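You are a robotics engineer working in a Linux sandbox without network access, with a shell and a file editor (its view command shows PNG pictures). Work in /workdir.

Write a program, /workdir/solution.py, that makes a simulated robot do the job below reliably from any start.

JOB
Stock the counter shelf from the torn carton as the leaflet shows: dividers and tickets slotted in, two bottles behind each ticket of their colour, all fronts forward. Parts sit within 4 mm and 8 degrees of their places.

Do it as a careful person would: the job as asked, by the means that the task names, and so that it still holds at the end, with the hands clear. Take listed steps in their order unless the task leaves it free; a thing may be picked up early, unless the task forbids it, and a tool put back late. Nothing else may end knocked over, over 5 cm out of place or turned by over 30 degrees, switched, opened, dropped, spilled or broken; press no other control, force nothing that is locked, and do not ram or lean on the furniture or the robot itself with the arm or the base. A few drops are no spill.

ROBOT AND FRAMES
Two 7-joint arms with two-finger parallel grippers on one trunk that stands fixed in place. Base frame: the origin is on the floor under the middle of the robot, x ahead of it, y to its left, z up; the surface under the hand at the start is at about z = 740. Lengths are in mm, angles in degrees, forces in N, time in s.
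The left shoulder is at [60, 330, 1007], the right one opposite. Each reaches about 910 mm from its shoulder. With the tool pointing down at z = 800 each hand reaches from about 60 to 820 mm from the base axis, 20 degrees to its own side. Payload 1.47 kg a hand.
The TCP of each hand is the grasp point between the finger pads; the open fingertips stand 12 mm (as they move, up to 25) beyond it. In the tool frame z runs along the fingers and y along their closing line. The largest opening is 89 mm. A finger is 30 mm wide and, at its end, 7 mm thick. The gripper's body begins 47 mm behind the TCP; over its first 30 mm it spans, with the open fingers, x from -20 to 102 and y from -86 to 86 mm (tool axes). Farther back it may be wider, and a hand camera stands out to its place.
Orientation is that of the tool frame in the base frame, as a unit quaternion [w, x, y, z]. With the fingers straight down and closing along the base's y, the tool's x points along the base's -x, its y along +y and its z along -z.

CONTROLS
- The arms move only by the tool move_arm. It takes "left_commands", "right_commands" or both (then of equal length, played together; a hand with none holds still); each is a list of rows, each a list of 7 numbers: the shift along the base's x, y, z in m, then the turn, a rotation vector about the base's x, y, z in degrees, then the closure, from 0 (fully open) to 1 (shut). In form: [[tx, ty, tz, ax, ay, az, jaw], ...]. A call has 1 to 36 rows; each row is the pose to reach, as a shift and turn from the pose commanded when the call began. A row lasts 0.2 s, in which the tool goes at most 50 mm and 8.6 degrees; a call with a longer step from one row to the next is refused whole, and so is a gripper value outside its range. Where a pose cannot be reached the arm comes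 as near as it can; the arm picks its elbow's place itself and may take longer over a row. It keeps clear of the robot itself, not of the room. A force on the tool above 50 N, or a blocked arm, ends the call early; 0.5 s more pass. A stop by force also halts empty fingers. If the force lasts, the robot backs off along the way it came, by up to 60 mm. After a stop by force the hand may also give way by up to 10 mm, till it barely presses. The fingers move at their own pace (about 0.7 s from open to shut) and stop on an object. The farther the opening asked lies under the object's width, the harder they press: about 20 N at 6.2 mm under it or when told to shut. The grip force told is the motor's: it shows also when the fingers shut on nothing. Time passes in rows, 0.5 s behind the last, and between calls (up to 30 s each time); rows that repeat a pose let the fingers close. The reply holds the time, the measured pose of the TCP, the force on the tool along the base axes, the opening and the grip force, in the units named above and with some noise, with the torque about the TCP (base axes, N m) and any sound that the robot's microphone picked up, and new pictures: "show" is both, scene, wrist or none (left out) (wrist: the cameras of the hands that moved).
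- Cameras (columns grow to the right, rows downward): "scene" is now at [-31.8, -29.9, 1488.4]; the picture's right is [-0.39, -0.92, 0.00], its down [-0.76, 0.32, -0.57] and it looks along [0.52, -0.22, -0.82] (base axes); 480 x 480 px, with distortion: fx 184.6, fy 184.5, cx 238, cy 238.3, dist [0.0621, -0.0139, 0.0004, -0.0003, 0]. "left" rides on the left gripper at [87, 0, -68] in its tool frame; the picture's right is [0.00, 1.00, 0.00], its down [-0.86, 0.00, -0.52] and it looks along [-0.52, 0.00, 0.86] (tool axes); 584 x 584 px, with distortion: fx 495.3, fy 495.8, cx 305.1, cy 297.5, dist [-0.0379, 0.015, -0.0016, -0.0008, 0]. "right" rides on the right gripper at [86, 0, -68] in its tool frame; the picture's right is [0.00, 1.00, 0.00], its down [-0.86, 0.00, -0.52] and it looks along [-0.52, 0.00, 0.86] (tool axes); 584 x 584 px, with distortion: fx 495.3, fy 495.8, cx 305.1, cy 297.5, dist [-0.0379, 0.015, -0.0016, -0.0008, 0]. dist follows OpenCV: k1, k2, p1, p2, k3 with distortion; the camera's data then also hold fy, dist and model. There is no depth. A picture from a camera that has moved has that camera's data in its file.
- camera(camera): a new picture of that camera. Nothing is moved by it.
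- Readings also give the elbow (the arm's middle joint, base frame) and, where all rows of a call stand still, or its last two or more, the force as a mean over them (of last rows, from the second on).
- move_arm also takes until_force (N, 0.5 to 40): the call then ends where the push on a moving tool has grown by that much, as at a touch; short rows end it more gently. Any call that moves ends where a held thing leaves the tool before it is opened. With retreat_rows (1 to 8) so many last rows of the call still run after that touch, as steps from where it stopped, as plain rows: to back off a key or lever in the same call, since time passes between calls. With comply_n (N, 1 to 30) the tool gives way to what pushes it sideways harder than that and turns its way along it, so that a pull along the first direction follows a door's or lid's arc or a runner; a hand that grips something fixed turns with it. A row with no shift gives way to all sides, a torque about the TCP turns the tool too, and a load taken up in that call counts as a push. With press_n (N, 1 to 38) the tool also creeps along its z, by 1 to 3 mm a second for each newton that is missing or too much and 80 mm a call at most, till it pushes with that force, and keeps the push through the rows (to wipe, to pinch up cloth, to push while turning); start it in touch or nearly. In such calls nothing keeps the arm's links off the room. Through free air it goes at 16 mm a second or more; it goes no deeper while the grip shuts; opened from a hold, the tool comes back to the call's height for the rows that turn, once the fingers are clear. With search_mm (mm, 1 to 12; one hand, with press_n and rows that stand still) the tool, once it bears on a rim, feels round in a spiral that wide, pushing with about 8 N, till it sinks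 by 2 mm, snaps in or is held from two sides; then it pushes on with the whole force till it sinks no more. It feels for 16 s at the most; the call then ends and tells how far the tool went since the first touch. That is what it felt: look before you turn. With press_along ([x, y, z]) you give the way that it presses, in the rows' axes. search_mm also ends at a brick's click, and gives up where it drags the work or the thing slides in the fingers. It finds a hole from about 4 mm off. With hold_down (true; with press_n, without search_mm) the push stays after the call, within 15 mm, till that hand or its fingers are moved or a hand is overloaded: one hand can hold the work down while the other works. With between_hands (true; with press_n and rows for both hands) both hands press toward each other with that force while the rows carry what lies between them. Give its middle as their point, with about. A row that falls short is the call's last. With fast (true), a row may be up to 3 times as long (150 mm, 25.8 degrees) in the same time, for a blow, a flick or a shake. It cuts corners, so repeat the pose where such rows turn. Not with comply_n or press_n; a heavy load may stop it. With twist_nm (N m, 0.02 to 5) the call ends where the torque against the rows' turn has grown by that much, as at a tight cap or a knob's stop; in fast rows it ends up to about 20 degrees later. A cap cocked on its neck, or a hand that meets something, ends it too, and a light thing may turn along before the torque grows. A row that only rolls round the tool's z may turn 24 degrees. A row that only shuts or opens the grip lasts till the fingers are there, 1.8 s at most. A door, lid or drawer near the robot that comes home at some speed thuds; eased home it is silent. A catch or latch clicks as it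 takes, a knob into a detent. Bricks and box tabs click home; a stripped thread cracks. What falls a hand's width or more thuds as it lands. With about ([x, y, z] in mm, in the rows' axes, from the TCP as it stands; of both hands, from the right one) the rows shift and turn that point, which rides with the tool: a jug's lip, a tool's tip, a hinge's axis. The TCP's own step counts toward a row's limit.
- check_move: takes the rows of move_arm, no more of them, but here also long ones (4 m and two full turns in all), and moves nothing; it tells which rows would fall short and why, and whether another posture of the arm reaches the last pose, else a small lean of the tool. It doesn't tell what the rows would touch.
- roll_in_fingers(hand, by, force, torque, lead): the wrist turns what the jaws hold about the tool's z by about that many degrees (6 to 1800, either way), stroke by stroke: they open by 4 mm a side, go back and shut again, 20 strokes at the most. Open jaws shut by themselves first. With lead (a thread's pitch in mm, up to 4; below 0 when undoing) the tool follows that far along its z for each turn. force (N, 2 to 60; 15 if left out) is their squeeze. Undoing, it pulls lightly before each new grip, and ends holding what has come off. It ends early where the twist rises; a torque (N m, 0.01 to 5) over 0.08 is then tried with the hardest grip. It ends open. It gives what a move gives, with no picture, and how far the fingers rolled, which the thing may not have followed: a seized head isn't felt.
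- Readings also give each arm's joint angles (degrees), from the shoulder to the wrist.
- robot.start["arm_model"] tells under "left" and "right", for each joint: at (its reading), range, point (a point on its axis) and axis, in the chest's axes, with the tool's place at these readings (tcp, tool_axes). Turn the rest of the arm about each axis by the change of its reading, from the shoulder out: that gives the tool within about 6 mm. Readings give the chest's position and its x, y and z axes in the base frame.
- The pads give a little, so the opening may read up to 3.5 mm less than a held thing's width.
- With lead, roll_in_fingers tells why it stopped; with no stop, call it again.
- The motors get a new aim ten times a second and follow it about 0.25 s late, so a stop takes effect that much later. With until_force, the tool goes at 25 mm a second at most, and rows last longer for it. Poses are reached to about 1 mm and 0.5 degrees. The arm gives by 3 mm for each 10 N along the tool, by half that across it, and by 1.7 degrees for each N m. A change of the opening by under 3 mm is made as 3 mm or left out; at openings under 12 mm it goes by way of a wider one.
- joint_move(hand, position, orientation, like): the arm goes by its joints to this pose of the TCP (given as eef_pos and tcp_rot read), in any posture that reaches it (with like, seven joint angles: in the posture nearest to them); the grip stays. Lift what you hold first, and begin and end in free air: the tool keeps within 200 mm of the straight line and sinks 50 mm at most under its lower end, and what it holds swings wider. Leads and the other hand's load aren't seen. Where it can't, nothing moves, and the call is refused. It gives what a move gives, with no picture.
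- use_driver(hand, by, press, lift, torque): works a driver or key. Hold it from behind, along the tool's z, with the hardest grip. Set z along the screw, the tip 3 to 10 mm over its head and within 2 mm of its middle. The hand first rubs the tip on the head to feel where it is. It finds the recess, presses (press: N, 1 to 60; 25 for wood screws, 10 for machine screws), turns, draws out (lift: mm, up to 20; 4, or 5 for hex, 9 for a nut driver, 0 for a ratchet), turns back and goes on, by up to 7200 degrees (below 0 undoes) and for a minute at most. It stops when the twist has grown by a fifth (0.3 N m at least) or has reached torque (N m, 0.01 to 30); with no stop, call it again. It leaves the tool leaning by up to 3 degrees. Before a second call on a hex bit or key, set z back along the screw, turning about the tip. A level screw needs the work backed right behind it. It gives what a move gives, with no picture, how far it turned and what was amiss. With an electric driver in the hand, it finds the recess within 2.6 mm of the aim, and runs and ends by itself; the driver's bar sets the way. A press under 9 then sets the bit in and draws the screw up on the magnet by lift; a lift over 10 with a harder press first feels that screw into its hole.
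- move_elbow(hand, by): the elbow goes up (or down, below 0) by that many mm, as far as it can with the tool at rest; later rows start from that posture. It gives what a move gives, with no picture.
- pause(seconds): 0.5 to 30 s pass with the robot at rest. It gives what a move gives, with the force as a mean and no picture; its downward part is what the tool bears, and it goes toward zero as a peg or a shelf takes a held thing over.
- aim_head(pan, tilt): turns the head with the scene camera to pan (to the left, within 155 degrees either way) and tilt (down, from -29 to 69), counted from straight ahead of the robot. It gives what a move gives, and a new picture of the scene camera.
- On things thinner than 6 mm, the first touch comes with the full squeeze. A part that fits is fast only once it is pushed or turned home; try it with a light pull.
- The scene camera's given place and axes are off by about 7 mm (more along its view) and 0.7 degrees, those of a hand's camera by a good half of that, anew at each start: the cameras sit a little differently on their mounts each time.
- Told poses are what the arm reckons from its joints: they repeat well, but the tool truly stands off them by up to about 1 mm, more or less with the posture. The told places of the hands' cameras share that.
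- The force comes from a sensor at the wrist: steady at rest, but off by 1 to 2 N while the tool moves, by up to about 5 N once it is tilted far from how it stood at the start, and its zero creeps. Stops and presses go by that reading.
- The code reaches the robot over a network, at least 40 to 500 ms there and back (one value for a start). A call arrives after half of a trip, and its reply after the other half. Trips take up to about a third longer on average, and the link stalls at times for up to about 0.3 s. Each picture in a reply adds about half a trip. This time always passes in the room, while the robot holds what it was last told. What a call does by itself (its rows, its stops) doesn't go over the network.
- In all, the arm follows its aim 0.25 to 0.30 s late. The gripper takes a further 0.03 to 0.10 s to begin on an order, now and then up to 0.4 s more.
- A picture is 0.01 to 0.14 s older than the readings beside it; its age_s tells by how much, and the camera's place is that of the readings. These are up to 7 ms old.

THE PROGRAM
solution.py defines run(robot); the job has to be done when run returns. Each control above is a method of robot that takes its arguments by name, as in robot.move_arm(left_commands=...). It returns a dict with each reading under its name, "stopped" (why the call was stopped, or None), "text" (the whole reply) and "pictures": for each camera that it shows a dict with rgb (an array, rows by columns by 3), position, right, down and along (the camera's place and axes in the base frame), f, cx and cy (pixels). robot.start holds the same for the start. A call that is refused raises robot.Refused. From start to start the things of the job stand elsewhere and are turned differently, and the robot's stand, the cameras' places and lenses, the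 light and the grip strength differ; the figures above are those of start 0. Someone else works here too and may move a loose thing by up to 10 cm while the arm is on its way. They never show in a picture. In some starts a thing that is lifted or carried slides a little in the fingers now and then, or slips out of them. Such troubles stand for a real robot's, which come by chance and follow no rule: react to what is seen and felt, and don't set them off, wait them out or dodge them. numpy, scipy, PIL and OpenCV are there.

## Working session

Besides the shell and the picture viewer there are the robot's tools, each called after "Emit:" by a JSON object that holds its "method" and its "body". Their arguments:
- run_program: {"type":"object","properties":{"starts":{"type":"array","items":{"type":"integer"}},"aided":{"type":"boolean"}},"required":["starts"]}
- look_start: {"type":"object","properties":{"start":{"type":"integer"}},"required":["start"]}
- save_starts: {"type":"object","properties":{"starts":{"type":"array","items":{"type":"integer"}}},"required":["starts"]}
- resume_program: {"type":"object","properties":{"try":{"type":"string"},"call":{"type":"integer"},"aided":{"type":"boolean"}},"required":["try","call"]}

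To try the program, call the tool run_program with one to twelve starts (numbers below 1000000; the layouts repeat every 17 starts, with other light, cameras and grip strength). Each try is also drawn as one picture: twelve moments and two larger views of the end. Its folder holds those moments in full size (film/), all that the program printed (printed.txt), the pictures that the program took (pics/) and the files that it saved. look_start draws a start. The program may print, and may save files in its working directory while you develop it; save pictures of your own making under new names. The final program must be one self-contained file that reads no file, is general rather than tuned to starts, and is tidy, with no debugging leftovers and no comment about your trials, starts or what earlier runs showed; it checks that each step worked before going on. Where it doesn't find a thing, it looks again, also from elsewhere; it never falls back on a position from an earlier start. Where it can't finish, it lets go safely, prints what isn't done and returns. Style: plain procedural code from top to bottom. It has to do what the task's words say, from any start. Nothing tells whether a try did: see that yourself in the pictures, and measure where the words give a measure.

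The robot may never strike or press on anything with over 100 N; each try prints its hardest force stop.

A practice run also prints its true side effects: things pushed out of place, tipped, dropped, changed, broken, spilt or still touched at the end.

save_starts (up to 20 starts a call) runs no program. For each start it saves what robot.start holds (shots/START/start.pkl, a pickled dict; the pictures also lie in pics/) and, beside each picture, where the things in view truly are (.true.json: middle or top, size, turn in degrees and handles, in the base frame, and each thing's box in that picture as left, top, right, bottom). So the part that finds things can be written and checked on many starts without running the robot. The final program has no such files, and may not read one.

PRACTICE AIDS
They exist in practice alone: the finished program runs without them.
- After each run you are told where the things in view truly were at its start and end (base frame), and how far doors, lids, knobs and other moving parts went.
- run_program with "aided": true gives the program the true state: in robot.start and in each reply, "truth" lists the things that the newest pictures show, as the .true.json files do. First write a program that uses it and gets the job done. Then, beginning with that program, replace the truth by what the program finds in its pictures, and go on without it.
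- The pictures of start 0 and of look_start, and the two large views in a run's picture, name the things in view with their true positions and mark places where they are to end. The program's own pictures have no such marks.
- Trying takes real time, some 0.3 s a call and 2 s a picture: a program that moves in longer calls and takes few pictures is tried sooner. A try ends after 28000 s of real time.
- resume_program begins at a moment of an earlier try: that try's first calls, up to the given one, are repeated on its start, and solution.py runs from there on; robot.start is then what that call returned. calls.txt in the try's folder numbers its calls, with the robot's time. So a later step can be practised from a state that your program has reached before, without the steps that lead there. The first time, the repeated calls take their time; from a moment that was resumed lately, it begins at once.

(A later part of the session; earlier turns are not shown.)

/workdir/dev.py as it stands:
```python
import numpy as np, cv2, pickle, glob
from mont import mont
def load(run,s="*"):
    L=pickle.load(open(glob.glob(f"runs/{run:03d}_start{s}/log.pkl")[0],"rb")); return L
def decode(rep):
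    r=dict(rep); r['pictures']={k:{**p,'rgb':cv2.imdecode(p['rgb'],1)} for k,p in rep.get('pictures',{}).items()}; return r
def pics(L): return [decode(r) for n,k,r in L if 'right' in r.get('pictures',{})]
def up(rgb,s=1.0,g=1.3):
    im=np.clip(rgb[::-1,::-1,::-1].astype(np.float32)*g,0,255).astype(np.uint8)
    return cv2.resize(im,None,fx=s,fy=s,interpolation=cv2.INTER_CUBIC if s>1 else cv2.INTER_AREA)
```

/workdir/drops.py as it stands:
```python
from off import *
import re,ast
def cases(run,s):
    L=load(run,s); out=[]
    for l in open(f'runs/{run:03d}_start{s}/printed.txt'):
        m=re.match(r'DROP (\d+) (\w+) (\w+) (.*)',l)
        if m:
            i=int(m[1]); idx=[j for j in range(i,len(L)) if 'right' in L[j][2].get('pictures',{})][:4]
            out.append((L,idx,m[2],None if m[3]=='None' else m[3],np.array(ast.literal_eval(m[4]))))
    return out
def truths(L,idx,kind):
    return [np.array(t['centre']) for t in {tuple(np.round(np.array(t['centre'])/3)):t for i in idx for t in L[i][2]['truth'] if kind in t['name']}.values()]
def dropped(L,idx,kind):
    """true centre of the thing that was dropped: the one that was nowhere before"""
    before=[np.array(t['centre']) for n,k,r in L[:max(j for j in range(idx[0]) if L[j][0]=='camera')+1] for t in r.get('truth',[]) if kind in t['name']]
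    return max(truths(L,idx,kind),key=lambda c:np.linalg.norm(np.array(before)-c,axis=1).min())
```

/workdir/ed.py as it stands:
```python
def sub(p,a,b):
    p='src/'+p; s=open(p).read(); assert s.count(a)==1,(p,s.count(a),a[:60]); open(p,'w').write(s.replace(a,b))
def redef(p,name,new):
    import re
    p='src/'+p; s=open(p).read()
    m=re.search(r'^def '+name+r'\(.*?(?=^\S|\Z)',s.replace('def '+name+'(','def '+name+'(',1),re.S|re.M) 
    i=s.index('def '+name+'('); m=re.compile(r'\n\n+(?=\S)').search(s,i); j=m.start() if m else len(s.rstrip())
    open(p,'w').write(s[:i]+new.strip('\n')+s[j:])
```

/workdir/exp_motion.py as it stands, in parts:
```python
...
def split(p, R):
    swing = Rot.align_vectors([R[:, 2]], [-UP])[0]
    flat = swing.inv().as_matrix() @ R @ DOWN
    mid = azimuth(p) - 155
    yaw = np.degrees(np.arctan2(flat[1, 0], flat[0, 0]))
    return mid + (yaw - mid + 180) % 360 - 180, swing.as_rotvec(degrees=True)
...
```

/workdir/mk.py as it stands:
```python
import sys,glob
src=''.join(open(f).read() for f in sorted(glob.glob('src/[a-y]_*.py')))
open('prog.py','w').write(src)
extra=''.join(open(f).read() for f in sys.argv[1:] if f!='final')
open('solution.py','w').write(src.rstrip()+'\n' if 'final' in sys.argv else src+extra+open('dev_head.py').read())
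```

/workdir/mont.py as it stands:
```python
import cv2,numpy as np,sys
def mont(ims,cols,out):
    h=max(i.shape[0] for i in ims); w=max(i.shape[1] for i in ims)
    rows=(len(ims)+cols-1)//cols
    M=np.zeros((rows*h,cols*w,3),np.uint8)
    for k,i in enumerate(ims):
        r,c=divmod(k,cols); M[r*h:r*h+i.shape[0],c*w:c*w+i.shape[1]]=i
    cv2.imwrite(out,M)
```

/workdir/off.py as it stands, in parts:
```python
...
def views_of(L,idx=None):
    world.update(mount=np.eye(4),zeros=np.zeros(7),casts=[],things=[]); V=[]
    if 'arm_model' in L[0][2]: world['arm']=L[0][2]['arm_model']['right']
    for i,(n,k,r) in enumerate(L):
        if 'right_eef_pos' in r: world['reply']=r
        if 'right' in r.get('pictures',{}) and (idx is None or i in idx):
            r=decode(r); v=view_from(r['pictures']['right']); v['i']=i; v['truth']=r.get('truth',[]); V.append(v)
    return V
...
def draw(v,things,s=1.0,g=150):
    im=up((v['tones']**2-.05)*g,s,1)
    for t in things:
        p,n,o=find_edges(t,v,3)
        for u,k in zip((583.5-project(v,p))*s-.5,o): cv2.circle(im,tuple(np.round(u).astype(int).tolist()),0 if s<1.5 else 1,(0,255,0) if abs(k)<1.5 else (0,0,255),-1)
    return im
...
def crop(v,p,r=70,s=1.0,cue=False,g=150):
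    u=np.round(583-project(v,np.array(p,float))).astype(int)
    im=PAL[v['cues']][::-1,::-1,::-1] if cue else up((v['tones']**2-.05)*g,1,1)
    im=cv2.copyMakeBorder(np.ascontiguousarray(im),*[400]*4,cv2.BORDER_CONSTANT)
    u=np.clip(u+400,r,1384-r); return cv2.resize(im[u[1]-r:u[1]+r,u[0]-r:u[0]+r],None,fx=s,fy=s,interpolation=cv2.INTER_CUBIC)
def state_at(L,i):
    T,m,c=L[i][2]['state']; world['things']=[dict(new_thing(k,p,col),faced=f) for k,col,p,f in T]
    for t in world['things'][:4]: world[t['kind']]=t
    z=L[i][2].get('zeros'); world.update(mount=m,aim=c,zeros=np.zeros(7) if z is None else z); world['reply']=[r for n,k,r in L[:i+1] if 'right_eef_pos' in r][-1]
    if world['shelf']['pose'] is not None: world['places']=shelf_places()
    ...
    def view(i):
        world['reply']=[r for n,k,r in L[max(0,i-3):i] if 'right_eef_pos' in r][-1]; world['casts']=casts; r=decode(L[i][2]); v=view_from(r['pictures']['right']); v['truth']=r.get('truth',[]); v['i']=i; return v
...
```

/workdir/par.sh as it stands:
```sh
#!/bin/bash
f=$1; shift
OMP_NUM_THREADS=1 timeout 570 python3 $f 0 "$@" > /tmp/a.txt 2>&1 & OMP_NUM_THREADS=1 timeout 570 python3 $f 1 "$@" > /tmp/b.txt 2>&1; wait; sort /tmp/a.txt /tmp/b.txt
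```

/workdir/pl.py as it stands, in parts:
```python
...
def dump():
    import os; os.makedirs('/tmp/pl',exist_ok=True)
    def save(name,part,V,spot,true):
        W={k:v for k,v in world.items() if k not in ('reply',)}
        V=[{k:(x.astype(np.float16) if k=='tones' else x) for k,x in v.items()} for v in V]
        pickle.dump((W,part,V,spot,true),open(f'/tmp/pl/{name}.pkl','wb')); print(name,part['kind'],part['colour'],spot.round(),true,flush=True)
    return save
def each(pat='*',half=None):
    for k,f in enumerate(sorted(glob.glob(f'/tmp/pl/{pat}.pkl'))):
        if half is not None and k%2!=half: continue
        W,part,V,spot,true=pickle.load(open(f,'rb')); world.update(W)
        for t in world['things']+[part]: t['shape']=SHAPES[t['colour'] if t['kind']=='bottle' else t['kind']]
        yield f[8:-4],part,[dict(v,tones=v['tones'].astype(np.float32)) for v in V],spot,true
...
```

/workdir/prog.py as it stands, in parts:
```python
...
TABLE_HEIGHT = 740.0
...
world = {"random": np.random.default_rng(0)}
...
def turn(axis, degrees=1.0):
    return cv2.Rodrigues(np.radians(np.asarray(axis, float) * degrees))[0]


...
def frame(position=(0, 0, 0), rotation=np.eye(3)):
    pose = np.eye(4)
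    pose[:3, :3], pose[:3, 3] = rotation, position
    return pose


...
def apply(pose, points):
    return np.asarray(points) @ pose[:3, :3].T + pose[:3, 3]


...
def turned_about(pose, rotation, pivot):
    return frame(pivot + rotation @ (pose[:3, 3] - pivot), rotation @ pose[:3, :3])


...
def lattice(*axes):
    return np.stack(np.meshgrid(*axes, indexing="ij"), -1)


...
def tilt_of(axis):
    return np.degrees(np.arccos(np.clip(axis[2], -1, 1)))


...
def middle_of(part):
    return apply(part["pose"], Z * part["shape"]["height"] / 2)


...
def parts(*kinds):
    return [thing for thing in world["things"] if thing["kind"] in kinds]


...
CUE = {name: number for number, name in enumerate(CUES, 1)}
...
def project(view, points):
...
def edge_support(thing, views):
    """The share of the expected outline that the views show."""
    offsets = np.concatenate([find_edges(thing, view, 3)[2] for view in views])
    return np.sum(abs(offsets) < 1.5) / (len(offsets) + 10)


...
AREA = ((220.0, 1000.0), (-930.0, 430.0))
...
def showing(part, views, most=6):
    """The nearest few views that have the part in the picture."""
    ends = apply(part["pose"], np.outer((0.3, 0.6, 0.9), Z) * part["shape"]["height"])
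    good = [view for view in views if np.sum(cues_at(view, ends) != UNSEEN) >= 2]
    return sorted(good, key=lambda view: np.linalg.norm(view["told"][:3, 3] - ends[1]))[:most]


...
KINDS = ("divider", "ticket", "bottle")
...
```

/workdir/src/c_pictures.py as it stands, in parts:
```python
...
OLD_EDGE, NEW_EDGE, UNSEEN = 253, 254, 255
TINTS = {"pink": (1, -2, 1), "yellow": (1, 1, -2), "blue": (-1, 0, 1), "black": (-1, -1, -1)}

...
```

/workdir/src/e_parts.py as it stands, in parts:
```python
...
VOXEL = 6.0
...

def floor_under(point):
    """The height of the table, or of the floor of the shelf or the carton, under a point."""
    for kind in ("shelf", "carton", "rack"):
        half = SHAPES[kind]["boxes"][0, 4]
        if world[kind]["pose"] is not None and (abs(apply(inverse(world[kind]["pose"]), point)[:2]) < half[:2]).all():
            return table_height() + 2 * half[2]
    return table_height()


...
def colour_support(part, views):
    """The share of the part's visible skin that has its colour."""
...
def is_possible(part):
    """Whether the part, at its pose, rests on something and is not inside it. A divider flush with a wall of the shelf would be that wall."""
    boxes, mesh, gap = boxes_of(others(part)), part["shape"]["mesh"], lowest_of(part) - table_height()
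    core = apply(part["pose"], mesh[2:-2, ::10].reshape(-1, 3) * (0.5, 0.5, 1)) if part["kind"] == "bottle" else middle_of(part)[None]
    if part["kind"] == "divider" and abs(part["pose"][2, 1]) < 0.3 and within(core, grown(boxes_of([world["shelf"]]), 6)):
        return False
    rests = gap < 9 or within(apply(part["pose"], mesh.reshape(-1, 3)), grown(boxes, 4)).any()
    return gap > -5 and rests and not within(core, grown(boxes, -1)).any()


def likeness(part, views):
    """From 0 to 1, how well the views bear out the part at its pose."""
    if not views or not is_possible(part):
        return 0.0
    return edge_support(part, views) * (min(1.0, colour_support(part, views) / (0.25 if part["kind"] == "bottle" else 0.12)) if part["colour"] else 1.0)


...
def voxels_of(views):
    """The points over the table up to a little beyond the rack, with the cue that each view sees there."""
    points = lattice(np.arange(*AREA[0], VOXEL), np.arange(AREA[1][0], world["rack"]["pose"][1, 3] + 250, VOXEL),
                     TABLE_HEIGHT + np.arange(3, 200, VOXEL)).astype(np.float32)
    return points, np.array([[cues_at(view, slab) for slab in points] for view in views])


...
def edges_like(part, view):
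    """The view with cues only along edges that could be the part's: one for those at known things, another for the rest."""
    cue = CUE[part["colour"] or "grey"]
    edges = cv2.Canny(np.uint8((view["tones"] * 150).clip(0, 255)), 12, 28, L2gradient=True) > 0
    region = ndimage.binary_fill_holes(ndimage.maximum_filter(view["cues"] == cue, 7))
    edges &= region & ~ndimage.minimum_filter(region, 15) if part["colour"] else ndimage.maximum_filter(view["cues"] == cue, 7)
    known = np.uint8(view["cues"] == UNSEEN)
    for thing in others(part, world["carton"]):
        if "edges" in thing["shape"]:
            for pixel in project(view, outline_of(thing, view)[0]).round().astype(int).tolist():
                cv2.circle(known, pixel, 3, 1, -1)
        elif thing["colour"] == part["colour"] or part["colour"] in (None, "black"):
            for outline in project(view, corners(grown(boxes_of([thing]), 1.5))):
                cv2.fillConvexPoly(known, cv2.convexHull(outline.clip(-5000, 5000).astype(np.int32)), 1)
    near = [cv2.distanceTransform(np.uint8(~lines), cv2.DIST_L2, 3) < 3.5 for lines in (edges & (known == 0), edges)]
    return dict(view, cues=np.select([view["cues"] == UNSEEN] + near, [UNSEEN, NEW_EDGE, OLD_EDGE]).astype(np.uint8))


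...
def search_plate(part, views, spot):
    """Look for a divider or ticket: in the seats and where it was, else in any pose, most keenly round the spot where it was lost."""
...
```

View /workdir/runs/027_start2/film.png

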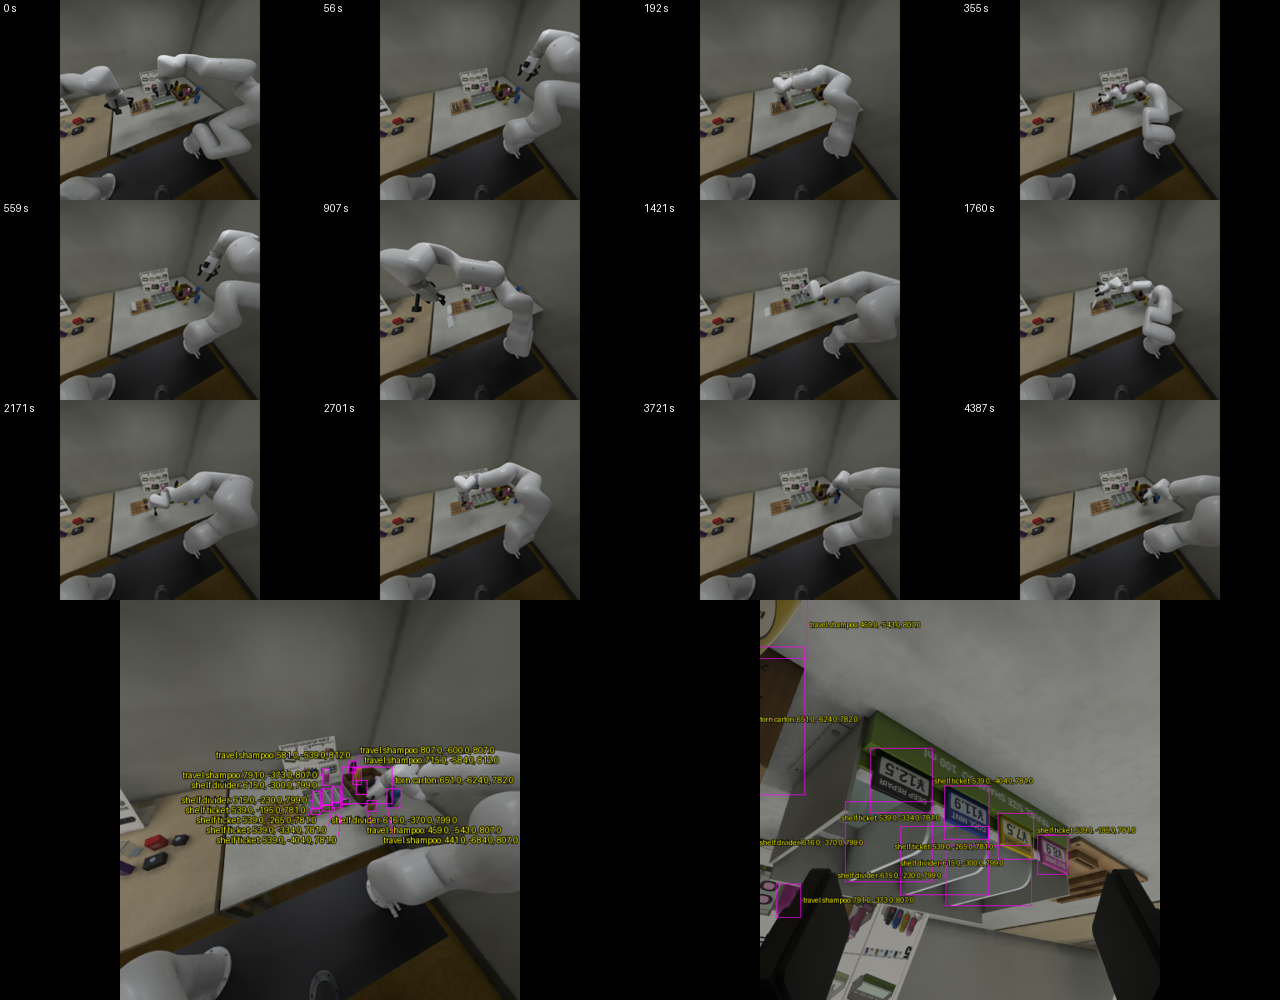

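```bash
cd /workdir && cat > t48.py <<'EOF'
from off import *
def links(r):
    model, pose, out = world["arm"], frame(r["chest position"]), []
    for point, axis, at, angle in zip(model["point"], model["axis"], model["at"], r["right_joint angles"]):
        out.append((apply(pose, point), pose[:3, :3] @ axis))
        pose = pose @ turned_about(np.eye(4), turn(axis, angle - at), np.array(point))
    return out
if __name__=='__main__':
    L=load(27,2); world['arm']=L[0][2]['arm_model']['right']
    for i in (388,389,390,391,545,546,547,548,549):
        o=links(L[i][2]); print(i,'elbow',o[3][0].round(),'wrist',o[4][0].round(),'axis5',o[4][1].round(2),'axis6',o[5][1].round(2),'flange',o[6][0].round(),'leant' in L[i][2]['text'])
    import glob
    for d in sorted(glob.glob('runs/0*')):
        t=open(d+'/printed.txt').read() if glob.glob(d+'/printed.txt') else ''
        if 'leant' in t: print(d,[l[:170] for l in t.split('\n') if 'leant' in l][:2])
EOF
python3 t48.py
```

```text
388 elbow [ 345. -414. 1016.] wrist [ 558. -152.  920.] axis5 [ 0.42  0.86 -0.3 ] axis6 [-0.22  0.41  0.88] flange [632. -57. 894.] False
389 elbow [ 347. -410. 1004.] wrist [ 564. -151.  907.] axis5 [ 0.43  0.85 -0.3 ] axis6 [-0.2   0.41  0.89] flange [639. -57. 880.] True
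390 elbow [ 346. -410. 1003.] wrist [ 565. -153.  907.] axis5 [ 0.44  0.85 -0.29] axis6 [-0.2   0.4   0.89] flange [641. -59. 881.] True
391 elbow [ 347. -409. 1002.] wrist [ 567. -153.  907.] axis5 [ 0.44  0.85 -0.29] axis6 [-0.19  0.4   0.89] flange [643. -60. 881.] True
545 elbow [ 346. -412. 1017.] wrist [ 558. -153.  912.] axis5 [ 0.41  0.85 -0.32] axis6 [-0.16  0.42  0.89] flange [633. -59. 882.] False
546 elbow [ 345. -415. 1016.] wrist [ 563. -158.  916.] axis5 [ 0.43  0.85 -0.31] axis6 [-0.16  0.41  0.9 ] flange [638. -65. 887.] True
547 elbow [ 345. -413. 1005.] wrist [ 566. -159.  904.] axis5 [ 0.44  0.84 -0.31] axis6 [-0.13  0.4   0.91] flange [643. -68. 875.] True
548 elbow [ 345. -414. 1005.] wrist [ 565. -159.  904.] axis5 [ 0.44  0.84 -0.31] axis6 [-0.13  0.4   0.91] flange [642. -68. 874.] True
549 elbow [ 309. -472. 1086.] wrist [ 566. -236. 1044.] axis5 [ 0.56  0.8  -0.19] axis6 [-0.27  0.39  0.88] flange [ 641. -141. 1024.] True
runs/027_start2 ["  #389 t1190.8 move_ [640.2, 78.4, 817.3] w58.1 F[-0.8, -0.5, 0.5] j[-25, 88, 73, 89, -18, 26, -80]  ['the right forearm leant on something, up to 63 N', 'hardest press o", "  #390 t1192.9 move_ [644.4, 77.5, 819.7] w58.1 F[1.6, 1.8, -5.0] j[-25, 88, 73, 89, -18, 26, -81]  ['the right forearm leant on something, up to 60 N', 'hardest press of"]
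```

```bash
cd /workdir && grep -E "^  #(46[0-9]|47[0-9]|48[0-5]|49[0-9]) " runs/027_start7/printed.txt | sed -e 's/ F\[[^]]*\]//' -e 's/right hand out of reach, approached as far as the arm can//' | cut -c1-125; python3 - <<'EOF'
import glob,re,numpy as np
J=[]
for d in sorted(glob.glob('/workdir/runs/02[3-6]*')):
    try: t=open(d+'/printed.txt').read()
    except: continue
    j=np.array([eval(m) for m in re.findall(r' j(\[[^]]*\])',t)])
    if len(j): J.append(j); 
    if 'out of reach' in t: print(d,t.count('out of reach'))
J=np.concatenate(J); print(np.percentile(J,[0,0.1,1,50,99,99.9,100],axis=0).round())
EOF
```

```text
  #461 t1359.7 move_ [480.9, -511.2, 1148.4] w88.8 j[-1, -7, -24, 96, 4, 86, 125]  
  #463 t1362.5 move_ [560.9, -511.1, 1148.5] w88.8 j[-3, 11, -24, 76, 13, 90, 114]  
  #465 t1392.4 move_ [542.2, -110.1, 925.8] w88.8 j[22, 14, 1, 107, 4, 60, 81]  
  #467 t1398.3 move_ [553.1, 63.5, 907.2] w88.8 j[34, 52, 17, 49, -18, 94, -13]  
  #469 t1404.1 move_ [469.1, -30.5, 940.8] w88.8 j[-3, 17, 40, 103, -2, 70, -127]  
  #471 t1417.5 move_ [420.9, -25.9, 839.3] w72.0 j[-64, -50, 128, 120, 138, -26, -55]  
  #472 t1418.6 move_ [420.6, -26.1, 809.6] w72.0 j[-65, -55, 129, 119, 139, -24, -52]  
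  #474 t1424.5 move_ [488.0, -36.7, 762.7] w72.0 j[-74, -67, 130, 113, 137, -14, -48]  ['stopped in row 24 (right hand): TOUC
  #475 t1425.7 move_ [484.2, -36.0, 765.4] w72.0 j[-73, -67, 130, 113, 137, -15, -48]  
  #476 t1427.4 move_ [484.1, -36.1, 765.3] w52.0 j[-73, -67, 130, 113, 137, -15, -47]  
  #477 t1431.6 move_ [431.8, 67.3, 868.2] w52.0 j[-128, -23, 177, 103, 174, -24, -168]  [': row 15 (row 15: joint 3, 5 at its
  #478 t1435.7 move_ [485.9, -36.1, 829.3] w52.0 j[-72, -58, 122, 112, 153, -18, -73]  
  #479 t1441.7 move_ [485.2, -36.1, 765.5] w52.0 j[-73, -68, 126, 110, 156, -14, -67]  
  #480 t1443.2 move_ [485.7, -36.0, 764.6] w72.0 j[-74, -68, 126, 110, 155, -14, -67]  
  #481 t1446.8 move_ [420.4, -26.5, 963.6] w72.0 j[-58, -34, 115, 116, 142, -38, -76]  
  #482 t1452.3 move_ [501.5, -71.6, 940.5] w88.8 j[-143, -52, 173, 47, 176, -88, -57]  
  #484 t1455.1 move_ [488.9, -215.8, 1044.8] w88.8 j[-157, -27, 172, 69, 176, -86, -73]  [': row 8 (row 8: joint 3, 5 at its 
  #485 t1456.9 move_ [488.6, -188.5, 1034.6] w88.8 j[-155, -26, 175, 72, 175, -82, -85]  [': row 5 (row 5: joint 3, 5 at its 
  #490 t1463.0 move_ [475.1, -260.7, 1084.0] w88.8 j[-162, -18, 172, 74, 176, -85, -114]  [': row 4 (row 4: joint 3, 5 at its
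  #491 t1473.4 move_ [422.3, -24.7, 811.6] w72.0 j[-77, -46, 146, 124, 110, -34, -27]  
  #493 t1479.4 move_ [488.9, -35.7, 762.7] w72.0 j[-82, -59, 142, 118, 102, -24, -17]  ['stopped in row 24 (right hand): TOUC
  #494 t1480.5 move_ [485.4, -36.3, 764.9] w72.0 j[-82, -58, 142, 119, 102, -24, -17]  
  #495 t1482.3 move_ [484.7, -36.0, 765.5] w52.0 j[-82, -58, 143, 119, 102, -24, -18]  
  #496 t1485.3 move_ [454.2, 21.6, 867.5] w39.1 j[-90, -22, 149, 126, 102, -18, -61]  ['stopped in row 10 (right hand): the h
  #497 t1487.0 move_ [454.0, 21.6, 867.4] w61.2 j[-90, -22, 149, 126, 102, -18, -61]  
  #498 t1488.9 move_ [403.2, 5.4, 965.3] w61.2 j[-87, -5, 151, 123, 127, -34, -92]  
  #499 t1492.4 move_ [507.6, -19.7, 1034.6] w88.8 j[-138, -54, 169, 23, 176, -94, -123]  [': row 12 (row 12: joint 3, 6 at it
/workdir/runs/024_start110 3
/workdir/runs/024_start120 1
[[-175.  -65. -130.   41. -143.    0. -162.]
 [-139.  -59. -115.   44.  -75.    4. -157.]
 [ -65.  -44.  -52.   46.  -47.   23. -146.]
 [   7.   18.    0.  102.   -1.   63.  -25.]
 [  77.   61.   55.  162.   47.  108.  114.]
 [ 102.   72.  120.  168.   79.  112.  130.]
 [ 154.   72.  140.  168.   88.  121.  153.]]
```

```bash
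cd /workdir && cp /tmp/pl -r /tmp/pl_old; timeout 570 python3 pl.py 27:2 > /tmp/o1 2>&1 & cd /workdir; timeout 570 python3 pl.py 27:7 27:13 > /tmp/o2 2>&1; wait; cat /tmp/o1 /tmp/o2; cat mktick.py t29.py t46.py
```

```text
27:2:0 divider None [518. -43. 770.] [488. -19. 747.]
27:2:1 divider None [627.  61. 770.] [643.  79. 775.]
Traceback (most recent call last):
  File "/workdir/pl.py", line 45, in <module>
    for c in stock_cases(*map(int,a.split(':'))): save(*c)
             ~~~~~~~~~~~^^^^^^^^^^^^^^^^^^^^^^^^
  File "/workdir/pl.py", line 18, in stock_cases
    before=L[i][2]['state'][0]; state_at(L,c[0]); k=[k for k,(a,b) in enumerate(zip(before,world['things'])) if a[2] is not None and b['pose'] is None][0]
                                                    ~~~~~~~~~~~~~~~~~~~~~~~~~~~~~~~~~~~~~~~~~~~~~~~~~~~~~~~~~~~~~~~~~~~~~~~~~~~~~~~~~~~~~~~~~~~~~~~~~~~^^^
IndexError: list index out of range
27:7:0 divider None [592. 144. 770.] [635. 162. 777.]
27:7:1 divider None [532. -72. 770.] [483.   8. 769.]
27:7:2 divider None [635. 244. 770.] [635. 283. 752.]
27:7:3 divider None [618. 158. 770.] [669. 224. 762.]
27:7:4 ticket pink [538. -47. 770.] [501. -38. 742.]
27:7:5 ticket pink [465.  -2. 770.] [509.  12. 742.]
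27:13:0 divider None [588. 117. 770.] [584. 116. 777.]
27:13:1 divider None [ 566. -202.  770.] [ 563. -171.  788.]
27:13:2 divider None [587. 192. 770.] [586. 200. 777.]
27:13:3 ticket pink [564.  31. 770.] [557.  33. 775.]
27:13:4 ticket yellow [461. -53. 770.] [458. -51. 761.]
27:13:5 ticket blue [511.  18. 770.] [508. 154. 769.]
27:13:6 ticket black [560.   7. 770.] [559.  85. 776.]
from off import *
import sys,pickle,glob,os
out=[]
for d in sys.argv[2:]:
    run,s=int(d.split(':')[0]),int(d.split(':')[1])
    for i,p,V in inspections(run,s):
        if p['kind']==sys.argv[1]:
            W=[]
            for v in V:
                u=np.round(project(v,middle_of(p))).astype(int); w=dict(v); w['tones']=v['tones'].astype(np.float16); W.append(w)
            T=[t for v in V for t in v['truth'] if sys.argv[1].replace('bottle','shampoo') in t['name']]
            T=min(T,key=lambda t:np.linalg.norm(middle_of(p)-t['centre'])) if T else None
            out.append(dict(name=f'{d}#{i}',views=W,things=[(t['kind'],t['colour'],t['pose'],t['faced']) for t in world['things']],mount=world['mount'],k=[t is p for t in world['things']].index(True),truth=T))
    pickle.dump(out,open(f'/tmp/{sys.argv[1]}_{run}_{s}.pkl','wb')); print(d,len(out),flush=True); out=[]
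from off import *
import sys,pickle,glob
def cases(kind='ticket',pat='*'):
    for f in sorted(glob.glob(f'/tmp/{kind}_{pat}.pkl')):
        for c in pickle.load(open(f,'rb')):
            world['things']=[dict(new_thing(k,p,col),faced=f) for k,col,p,f in c['things']]
            for t in world['things'][:4]: world[t['kind']]=t
            world['mount']=c['mount']; world['places']=shelf_places()
            for v in c['views']: v['tones']=v['tones'].astype(np.float32)
            yield c,world['things'][c['k']]
if __name__=='__main__':
    rng=np.random.default_rng(1); R={}
    for c,p in cases():
        pl=[q for q in world['places'] if suits(p,q)][0]
        if offset_from(p,pl)[0]>12: continue
        res=[]
        for k in range(4):
            p['pose']=pl['pose'] if k==0 else shifted(turned_about(pl['pose'],turn(Y,rng.uniform(-5,5)),pl['pose'][:3,3]),rng.uniform(-1,1,3)*(2,3,4))
            p['faced']=True
            s=refit(p,c['views']); res.append((s,middle_of(p),turn_of(p['pose'][:3,:3]@pl['pose'][:3,:3].T)))
        m=np.array([r[1] for r in res]); a=np.array([r[2] for r in res]); nom=apply(pl['pose'],Z*21.1)
        tr=np.array(c['truth']['centre']) if c['truth'] else None
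        R.setdefault(p['colour'],[]).append((np.abs(m-m[0]).max(),np.abs(a-a[0]).max(),min(r[0] for r in res),np.linalg.norm(m[0]-tr) if tr is not None else np.nan,np.linalg.norm(m[0]-nom),np.linalg.norm(a[0])))
        if 'v' in sys.argv: print(c['name'],p['colour'],np.round([r[0] for r in res],2),np.round(m[0]-nom,1),np.round(a[0],1),'spread',np.abs(m-m[0]).max().round(1),np.abs(a-a[0]).max().round(1),'true',None if tr is None else np.round(tr-nom,1))
    for k,v in R.items(): print(k,len(v),'spread mm,deg, score, err, off, ang: mean',np.nanmean(v,0).round(2),'max',np.nanmax(v,0).round(1),'min score',np.min(v,0)[2].round(2))
from pl import *
for name,part,V,spot,true in each('18:5:6'):
    ims=[]
    for tl in (111,69):
        part['pose']=frame(true+(-.5,1.2,.4),turn(Z,-90)@turn(X,tl))@frame(-Z*21.1); print(likeness(part,V),[round(edge_support(part,[v]),2) for v in V])
        for st in FINE+ROUGH:
            fit([part],V,[st],FREE); print('  ',st,round(likeness(part,V),2),middle_of(part).round(1),round(tilt_of(part['pose'][:3,2])))
        part['pose']=frame(true+(-.5,1.2,.4),turn(Z,-90)@turn(X,tl))@frame(-Z*21.1)
        for v in V:
            im=cv2.copyMakeBorder(draw(v,[part],3.5,260),*[400]*4,0); u=np.round((583-project(v,true))*3.5+400).astype(int).clip(200,2500); ims.append(im[u[1]-200:u[1]+200,u[0]-200:u[0]+200])
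    cv2.imwrite('v/a.png',np.vstack([np.hstack(ims[k:k+4]) for k in range(0,8,4)]))
```

```bash
cd /workdir && cat > pl2.py <<'EOF'
"""dump every stock-taking with a missing plate"""
from pl import *
import sys
def stocks(run,s):
    txt=open(f'runs/{run:03d}_start{s}/printed.txt').read(); L=load(run,s); cams=[i for i,(n,k,r) in enumerate(L) if n=='camera']
    high=[k for k,i in enumerate(cams) if abs(L[i][2]['pictures']['right']['position'][2]-1225)<45]
    for n,m in enumerate(re.finditer(r'#(\d+) [^\n]*\n(?:(?!  #)[^\n]*\n)*?STOCK([^\n]*)',txt)):
        e=int(m[1]); ks=[k for k in high if cams[k]<=e+1 and all(k-j in high for j in range(13))]
        if not ks or e-cams[max(ks)]>25: continue
        k=max(ks); c=cams[k-18:k+1]
        j=next((j for j in range(e+2,len(L)) if 'state' in L[j][2]),None)
        if j is None: continue
        for q,t in enumerate(L[c[-1]][2]['state'][0]):
            if t[0] in('ticket','divider') and t[2] is None:
                V=views_of(L,cams[:28:7]+c)[4:]; state_at(L,j); part=world['things'][q]; part.update(pose=None,faced=False)
                last=[r['state'][0][q][2] for _,_,r in L[:c[0]] if 'state' in r and r['state'][0] and r['state'][0][q][2] is not None]; 
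                spot=np.r_[(np.array(L[c[0]][2]['pictures']['right']['position'])+400*np.array(L[c[0]][2]['pictures']['right']['along']))[:2],770]
                T=[np.array(x['centre']) for v in V for x in v['truth'] if part['kind'] in x['name']]
                known=np.array([middle_of(p) for p in parts(part['kind']) if p['pose'] is not None]).reshape(-1,3)
                true=max(T,key=lambda x:np.linalg.norm(known-x,axis=1).min(initial=999)) if T else None
                yield f'{run}:{s}:{n}.{q}',part,V,spot,true
save=dump()
for a in sys.argv[1:]:
    seen=[]
    for c in stocks(*map(int,a.split(':'))):
        if c[4] is not None and any(np.linalg.norm(c[4]-t)<4 and k==c[1]['colour'] for k,t in seen): continue
        seen.append((c[1]['colour'],c[4])); save(*c)
EOF
rm /tmp/pl/27*; timeout 570 python3 pl2.py 27:2 > /tmp/o1 2>&1 & cd /workdir; timeout 570 python3 pl2.py 27:7 27:13 > /tmp/o2 2>&1; wait; cat /tmp/o1 /tmp/o2; rm -rf /tmp/pl_old; df -h /tmp | tail -1
sed -i "s/mount=world\['mount'\],k=/mount=world['mount'],zeros=world['zeros'],k=/" mktick.py; sed -i "s/world\['mount'\]=c\['mount'\];/world['mount']=c['mount']; world['zeros']=c['zeros'];/" t29.py; rm -f /tmp/ticket_*.pkl
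```

```text
27:2:0.4 divider None [518. -43. 770.] [488. -19. 747.]
27:2:1.5 divider None [627.  61. 770.] [643.  79. 775.]
27:2:2.5 divider None [440.  83. 770.] [635. 116. 779.]
27:2:3.6 divider None [631. 100. 770.] [635. 138. 747.]
27:2:4.6 divider None [606. 178. 770.] [614. 167. 742.]
27:2:5.5 divider None [634. 101. 770.] [641.  88. 815.]
27:2:7.6 divider None [634. 103. 770.] [644.  65. 810.]
27:2:8.8 ticket pink [614. -71. 770.] [ 625. -119.  754.]
27:2:9.10 ticket yellow [593. -52. 770.] [593. -54. 769.]
27:2:10.7 ticket blue [558. -74. 770.] [582. -78. 757.]
27:2:11.7 ticket blue [ 580. -126.  770.] [578. -91. 758.]
27:2:12.9 ticket black [661. -72. 770.] [660. -75. 775.]
27:2:13.8 ticket pink [ 388. -114.  770.] [ 368. -133.  742.]
27:2:15.7 ticket blue [ 586. -119.  770.] [581. -96. 757.]
27:2:16.7 ticket blue [ 580. -123.  770.] [ 581. -104.  757.]
27:7:0.4 divider None [592. 144. 770.] [635. 162. 777.]
27:7:1.5 divider None [532. -72. 770.] [483.   8. 769.]
27:7:2.6 divider None [635. 244. 770.] [635. 283. 752.]
27:7:3.6 divider None [618. 158. 770.] [669. 224. 762.]
27:7:4.8 ticket pink [538. -47. 770.] [501. -38. 742.]
27:13:0.4 divider None [588. 117. 770.] [584. 116. 777.]
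27:13:1.5 divider None [ 566. -202.  770.] [ 563. -171.  788.]
27:13:2.5 divider None [ 367. -210.  770.] [ 451. -186.  769.]
27:13:3.6 divider None [587. 192. 770.] [586. 200. 777.]
27:13:4.8 ticket pink [564.  31. 770.] [557.  33. 775.]
27:13:5.10 ticket yellow [461. -53. 770.] [458. -51. 761.]
27:13:6.7 ticket blue [511.  18. 770.] [508. 154. 769.]
27:13:7.7 ticket blue [388. 174. 770.] [476. 155. 748.]
27:13:8.9 ticket black [560.   7. 770.] [559.  85. 776.]
27:13:10.7 ticket blue [382.  75. 770.] [559.  85. 776.]
/dev/vda        252G   15G   67G  19% /
```

```bash
cd /workdir && rm /tmp/pl/27:13:10.7.pkl; (OMP_NUM_THREADS=1 timeout 500 python3 mktick.py ticket 25:117 26:122 26:123 25:112 > /tmp/o1 2>&1 & OMP_NUM_THREADS=1 timeout 500 python3 mktick.py ticket 26:125 26:126 25:119 27:2 > /tmp/o2 2>&1; wait); cat /tmp/o1 /tmp/o2 | tr '\n' ' '; python3 t29.py; cat > t49.py <<'EOF'
from pl import *
import sys
ims=[]
for name,part,V,spot,true in each(sys.argv[1]):
    part['pose']=frame(true-Z*21); near=showing(part,V,8)
    ims+=[crop(v,true,45,2.0,g=260) for v in near]+[np.zeros((180,180,3),np.uint8)]*(8-len(near))
cv2.imwrite('v/a.png',np.vstack([np.hstack(ims[k:k+8]) for k in range(0,len(ims),8)]))
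EOF
python3 t49.py '27:[12]*:[18]*.[89]'; ls /tmp/pl/27:[12]*:[18]*.[89].pkl
```

```text
25:117 10 26:122 8 26:123 10 25:112 9 26:125 8 26:126 11 25:119 11 27:2 27 pink 11 spread mm,deg, score, err, off, ang: mean [0.1  0.23 0.93 1.22 1.14 2.32] max [0.6 0.9 1.  1.3 1.8 6.3] min score 0.9
yellow 10 spread mm,deg, score, err, off, ang: mean [0.21 0.39 0.91 1.83 1.06 2.43] max [1.1 1.8 0.9 1.8 2.4 6.8] min score 0.85
blue 8 spread mm,deg, score, err, off, ang: mean [0.06 0.18 0.94  nan 0.75 1.9 ] max [0.3 1.  1.  nan 2.  7.1] min score 0.92
black 10 spread mm,deg, score, err, off, ang: mean [0.01 0.03 0.92 1.04 0.9  1.69] max [0.  0.1 0.9 1.  2.2 7.4] min score 0.9
/tmp/pl/27:13:8.9.pkl
/tmp/pl/27:2:12.9.pkl
/tmp/pl/27:2:13.8.pkl
/tmp/pl/27:2:8.8.pkl/workdir/t29.py:25: RuntimeWarning: Mean of empty slice
  for k,v in R.items(): print(k,len(v),'spread mm,deg, score, err, off, ang: mean',np.nanmean(v,0).round(2),'max',np.nanmax(v,0).round(1),'min score',np.min(v,0)[2].round(2))
/workdir/t29.py:25: RuntimeWarning: All-NaN axis encountered
  for k,v in R.items(): print(k,len(v),'spread mm,deg, score, err, off, ang: mean',np.nanmean(v,0).round(2),'max',np.nanmax(v,0).round(1),'min score',np.min(v,0)[2].round(2))
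```

View /workdir/v/a.png

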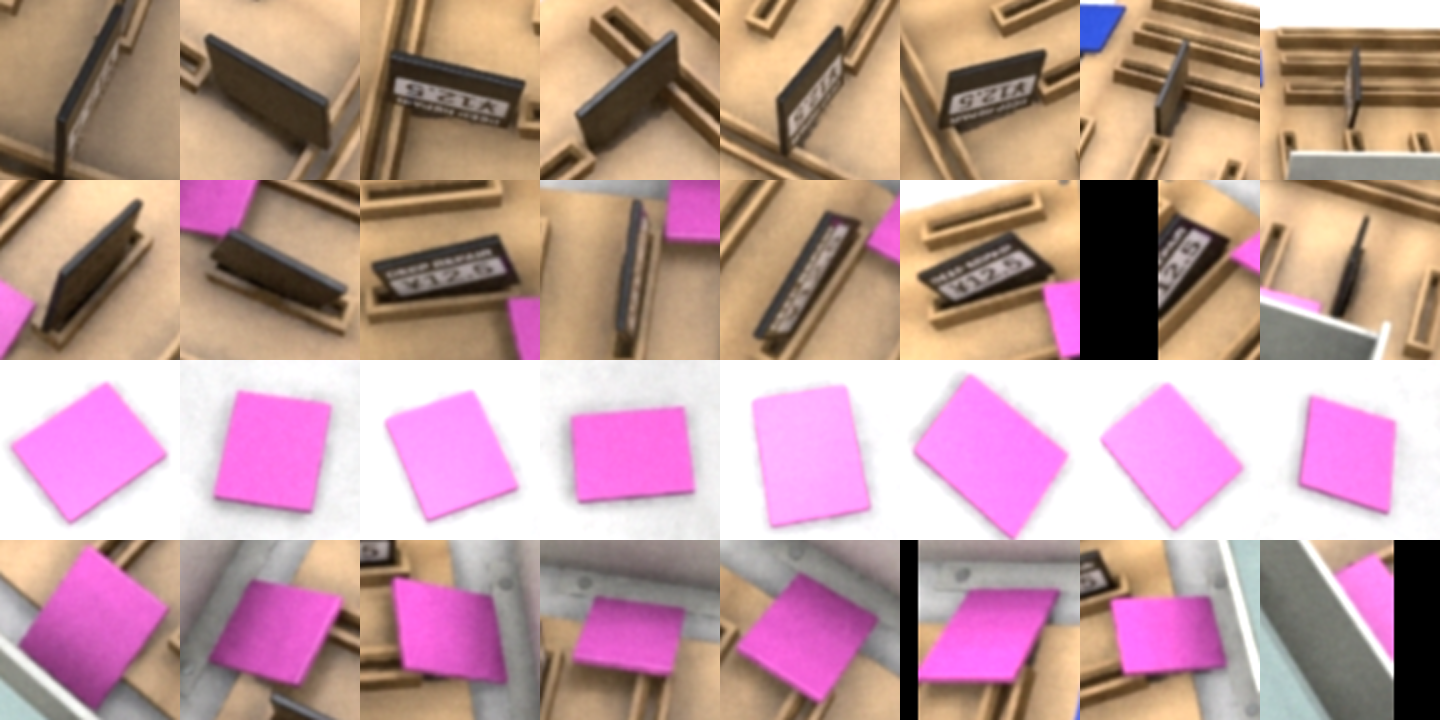

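```bash
cd /workdir && cat > t49.py <<'EOF'
from pl import *
import sys
ims=[]
for name,part,V,spot,true in each(sys.argv[1]):
    if part['colour']!='black': continue
    part['pose']=frame(true-Z*21); near=showing(part,V,8); print(name)
    pad=[np.zeros((135,135,3),np.uint8)]*(8-len(near))
    ims+=[crop(v,true,45,1.5,g=260) for v in near]+pad
    ims+=[crop(v,true,45,1.5,cue=True) for v in near]+pad
    if name.startswith('27:13'):
        for v in near:
            u=np.round(project(v,true)).astype(int); c=(v['tones'][u[1],u[0]]**2-.05); print(cv2.cvtColor(c[None,None],cv2.COLOR_RGB2HSV).round(2).ravel(),end=' ')
cv2.imwrite('v/a.png',np.vstack([np.hstack(ims[k:k+8]) for k in range(0,len(ims),8)]))
EOF
python3 t49.py '*'
```

```text
18:10:6
18:1:6
18:5:6
27:13:8.9
[29.    0.32  0.43] [32.49  0.47  0.25] [26.33  0.15  0.51] [36.2   0.53  0.25] [29.82  0.23  0.55] [21.04  0.17  0.47] [32.45  0.38  0.32] [26.95  0.3   0.51] 27:2:12.9
```

View /workdir/v/a.png

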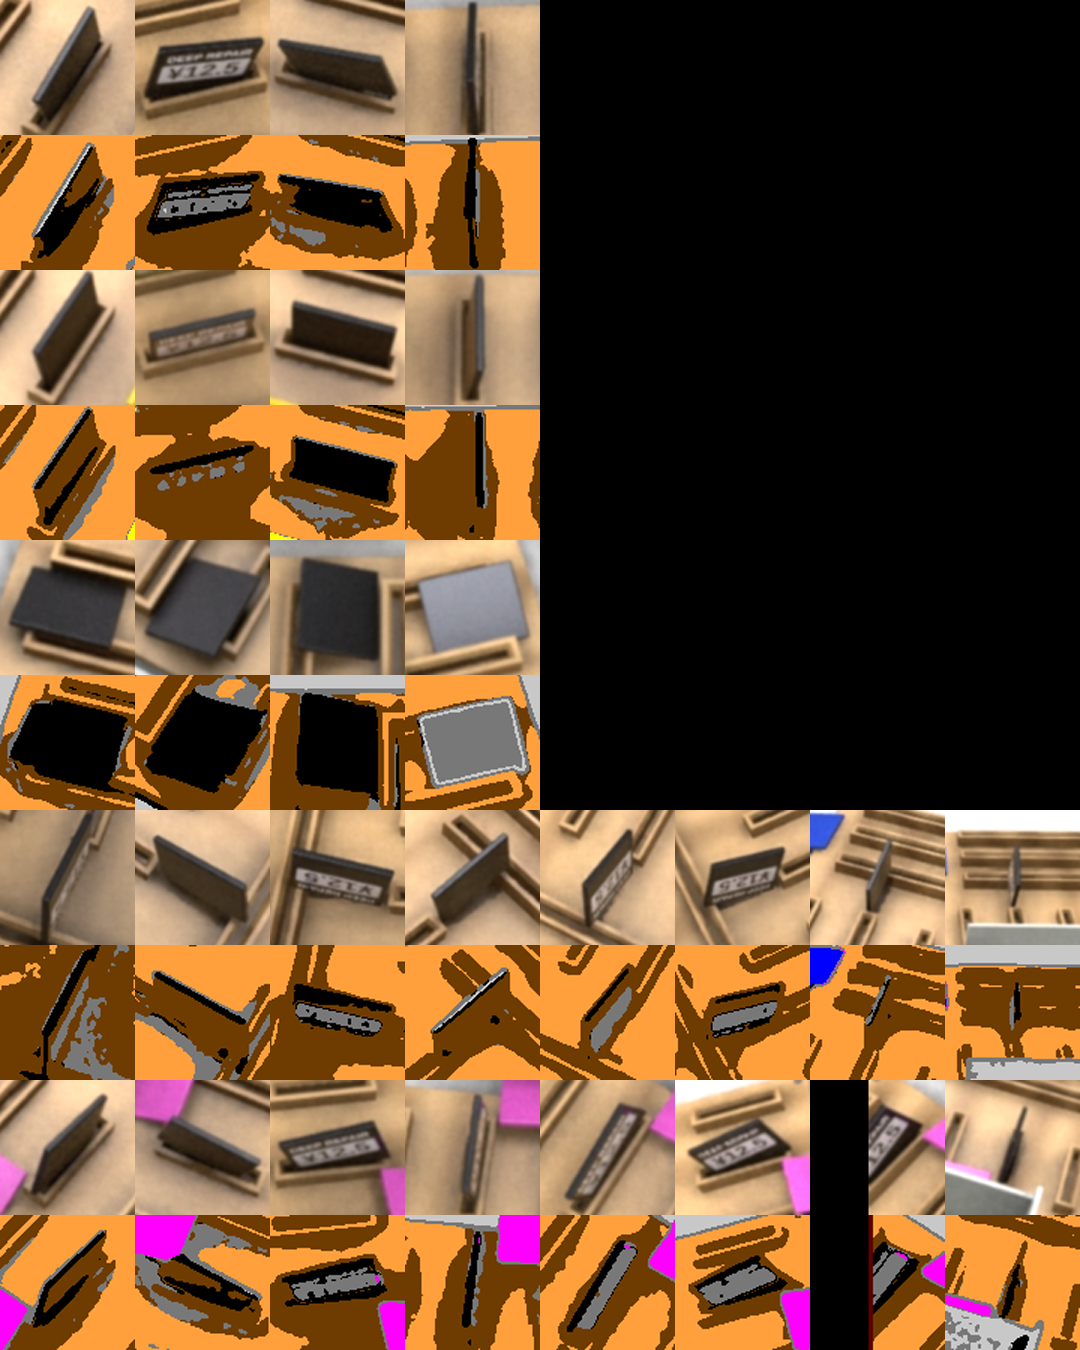

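```bash
cd /workdir && python3 - <<'EOF'
from ed import *
sub('e_parts.py','''    cue = CUE[part["colour"] or "grey"]
    edges = cv2.Canny(np.uint8((view["tones"] * 150).clip(0, 255)), 12, 28, L2gradient=True) > 0
    region = ndimage.binary_fill_holes(ndimage.maximum_filter(view["cues"] == cue, 7))
    edges &= region & ~ndimage.minimum_filter(region, 15) if part["colour"] else ndimage.maximum_filter(view["cues"] == cue, 7)
''','''    edges = cv2.Canny(np.uint8((view["tones"] * 150).clip(0, 255)), 12, 28, L2gradient=True) > 0
    region = ndimage.maximum_filter((view["cues"] == CUE[part["colour"] or "grey"]) | (part["colour"] == "black") * (view["tones"].max(2) < 0.63), 7)
    edges &= region & ~ndimage.minimum_filter(ndimage.binary_fill_holes(region), 15) if part["colour"] else region
''')
sub('e_parts.py','''    return gap > -5 and rests and not''','''    return gap > -5 and rests and middle_of(part)[1] < left_limit() and not''')
sub('e_parts.py','''def floor_under(point):''','''def left_limit():
    """How far to the left parts are looked for: a little beyond the rack."""
    return world["rack"]["pose"][1, 3] + 250


def floor_under(point):''')
sub('e_parts.py','''    """The points over the table up to a little beyond the rack, with the cue that each view sees there."""
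    points = lattice(np.arange(*AREA[0], VOXEL), np.arange(AREA[1][0], world["rack"]["pose"][1, 3] + 250, VOXEL),
                     TABLE_HEIGHT + np.arange(3, 200, VOXEL)).astype(np.float32)''','''    """Points all over the table, with the cue that each view sees there."""
    points = lattice(np.arange(*AREA[0], VOXEL), np.arange(AREA[1][0], left_limit(), VOXEL), TABLE_HEIGHT + np.arange(3, 200, VOXEL)).astype(np.float32)''')
EOF
python3 mk.py; cat > t45.py <<'EOF'
from pl import *
import sys
pg=prog.plate_guesses
n=0
for name,part,V,spot,true in each(sys.argv[2] if len(sys.argv)>2 else '*'):
    if len(sys.argv)>3 and str(part['colour'])!=sys.argv[3]: continue
    n+=1
    if n%2!=int(sys.argv[1]): continue
    o=[]
    def spy(*a):
        G=pg(*a); e=[np.linalg.norm(apply(g,Z*part['shape']['height']/2)-true) for g in G]; o.append(next((k for k,x in enumerate(e) if x<7),-1)); return G
    prog.plate_guesses=spy; t=time.time(); search_plate(part,V,spot)
    print(name,part['kind'],part['colour'],o,'NOT FOUND' if part['pose'] is None else ((middle_of(part)-true).round().tolist(),round(float(likeness(part,showing(part,V))),2),part['colour'] and round(float(colour_support(part,showing(part,V))),2),round(tilt_of(abs(part['pose'][:3,1])))),round(time.time()-t),flush=True)
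EOF
./par.sh t45.py '*' black
```

```text
18:10:6 ticket black [] ([0.0, 0.0, -0.0], 0.89, 0.68, 88) 1
18:1:6 ticket black [] ([-0.0, 2.0, 0.0], 0.9, 0.26, 82) 1
18:5:6 ticket black [-1, -1, -1] ([-11.0, 17.0, 22.0], 0.61, 0.49, 62) 14
27:13:8.9 ticket black [0, 0, 0] ([0.0, -0.0, -1.0], 0.8, 0.12, 89) 24
27:2:12.9 ticket black [0, 0, 0] ([-1.0, 2.0, -0.0], 0.89, 0.38, 90) 20
```

```bash
cd /workdir && sed -i 's/"black": (-1, -1, -1)}/"black": (-5, -1, 4)}/' src/c_pictures.py && python3 mk.py && python3 t29.py 2>/dev/null | grep black; ./par.sh t45.py '*' black
```

```text
black 10 spread mm,deg, score, err, off, ang: mean [0.02 0.03 0.94 1.   0.89 1.7 ] max [0.2 0.1 1.  1.  2.2 7.3] min score 0.91
18:10:6 ticket black [] ([0.0, 0.0, -0.0], 0.9, 0.69, 88) 1
18:1:6 ticket black [] ([-1.0, 2.0, 0.0], 0.9, 0.26, 82) 1
18:5:6 ticket black [-1, -1, -1] ([-22.0, 21.0, 21.0], 0.6, 0.19, 58) 14
27:13:8.9 ticket black [0, 0, 3] ([0.0, -0.0, -1.0], 0.81, 0.13, 89) 26
27:2:12.9 ticket black [0, 0, 0] ([-1.0, 2.0, -0.0], 0.91, 0.37, 89) 22
```

```bash
cd /workdir && python3 t46.py | head -16; cat > t50.py <<'EOF'
from off import *
import sys
# overlay of the plates in given camera calls, cropped round a point
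run,s=map(int,sys.argv[1].split(':')); L=load(run,s); cams=[i for i,(n,k,r) in enumerate(L) if n=='camera']; P=np.array(eval(sys.argv[2]),float); ims=[]
for c in map(int,sys.argv[3:]):
    V=views_of(L,cams[:28:7]+[c]); j=next(j for j in range(c+1,len(L)) if 'state' in L[j][2]); state_at(L,j); v=V[-1]
    T=[t for t in parts(*KINDS) if t['pose'] is not None and np.linalg.norm(middle_of(t)-P)<25]
    im=cv2.copyMakeBorder(draw(v,T,2.0,200),*[400]*4,0); u=np.round((583-project(v,P))*2+400).astype(int).clip(200,1700); ims.append(im[u[1]-200:u[1]+200,u[0]-200:u[0]+200])
    print(c,[(t['name'],t['centre'],t.get('tilt')) for t in v['truth'] if np.linalg.norm(t['centre']-P)<25],[(middle_of(t).round(1),round(edge_support(t,[v]),2)) for t in T])
cv2.imwrite('v/a.png',np.hstack(ims))
EOF
python3 - <<'EOF'
from dev import *
L=load(27,2); print([i for i in range(670,700) if L[i][0]=='camera'])
EOF
```

```text
0.818815331010453 [np.float64(0.71), np.float64(0.86), np.float64(0.67), np.float64(0.73)]
   (3, 0) 0.88 [538.9 -36.2 757.1] 112
   (2, 0) 0.9 [538.8 -36.3 757. ] 113
   (2, 0) 0.9 [538.7 -36.3 757. ] 113
   (6, 8) 0.8 [538.6 -36.3 758.7] 112
   (5, 0) 0.73 [538.1 -36.3 758.2] 108
   (3, 0) 0.85 [538.4 -36.4 757.4] 111
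0.5388127853881278 [np.float64(0.25), np.float64(0.45), np.float64(0.62), np.float64(0.57)]
   (3, 0) 0.7 [539.3 -36.5 756.3] 78
   (2, 0) 0.72 [539.2 -36.7 756.8] 81
   (2, 0) 0.73 [539.3 -36.8 757.2] 82
   (6, 8) 0.73 [539.4 -36.6 757.8] 90
   (5, 0) 0.77 [539.5 -36.5 758.6] 91
   (3, 0) 0.78 [539.5 -36.5 759.2] 91
[671, 673, 675, 677, 679, 681, 683, 685, 687, 689, 691, 698]
```

```bash
cd /workdir && python3 t50.py 27:2 625,-119,754 675 679 681 689
```

```text
675 [('shelf ticket', [625.0, -119.0, 754.0], 89)] [(array([ 624.6, -117.9,  753.9]), np.float64(0.0))]
679 [('shelf ticket', [625.0, -119.0, 754.0], 89)] [(array([ 624.6, -117.9,  753.9]), np.float64(0.71))]
681 [('shelf ticket', [625.0, -119.0, 754.0], 89)] [(array([ 624.4, -117.6,  761.4]), np.float64(0.17))]
689 [('shelf ticket', [625.0, -119.0, 754.0], 89)] [(array([ 624.7, -117.5,  762.2]), np.float64(0.3))]
```

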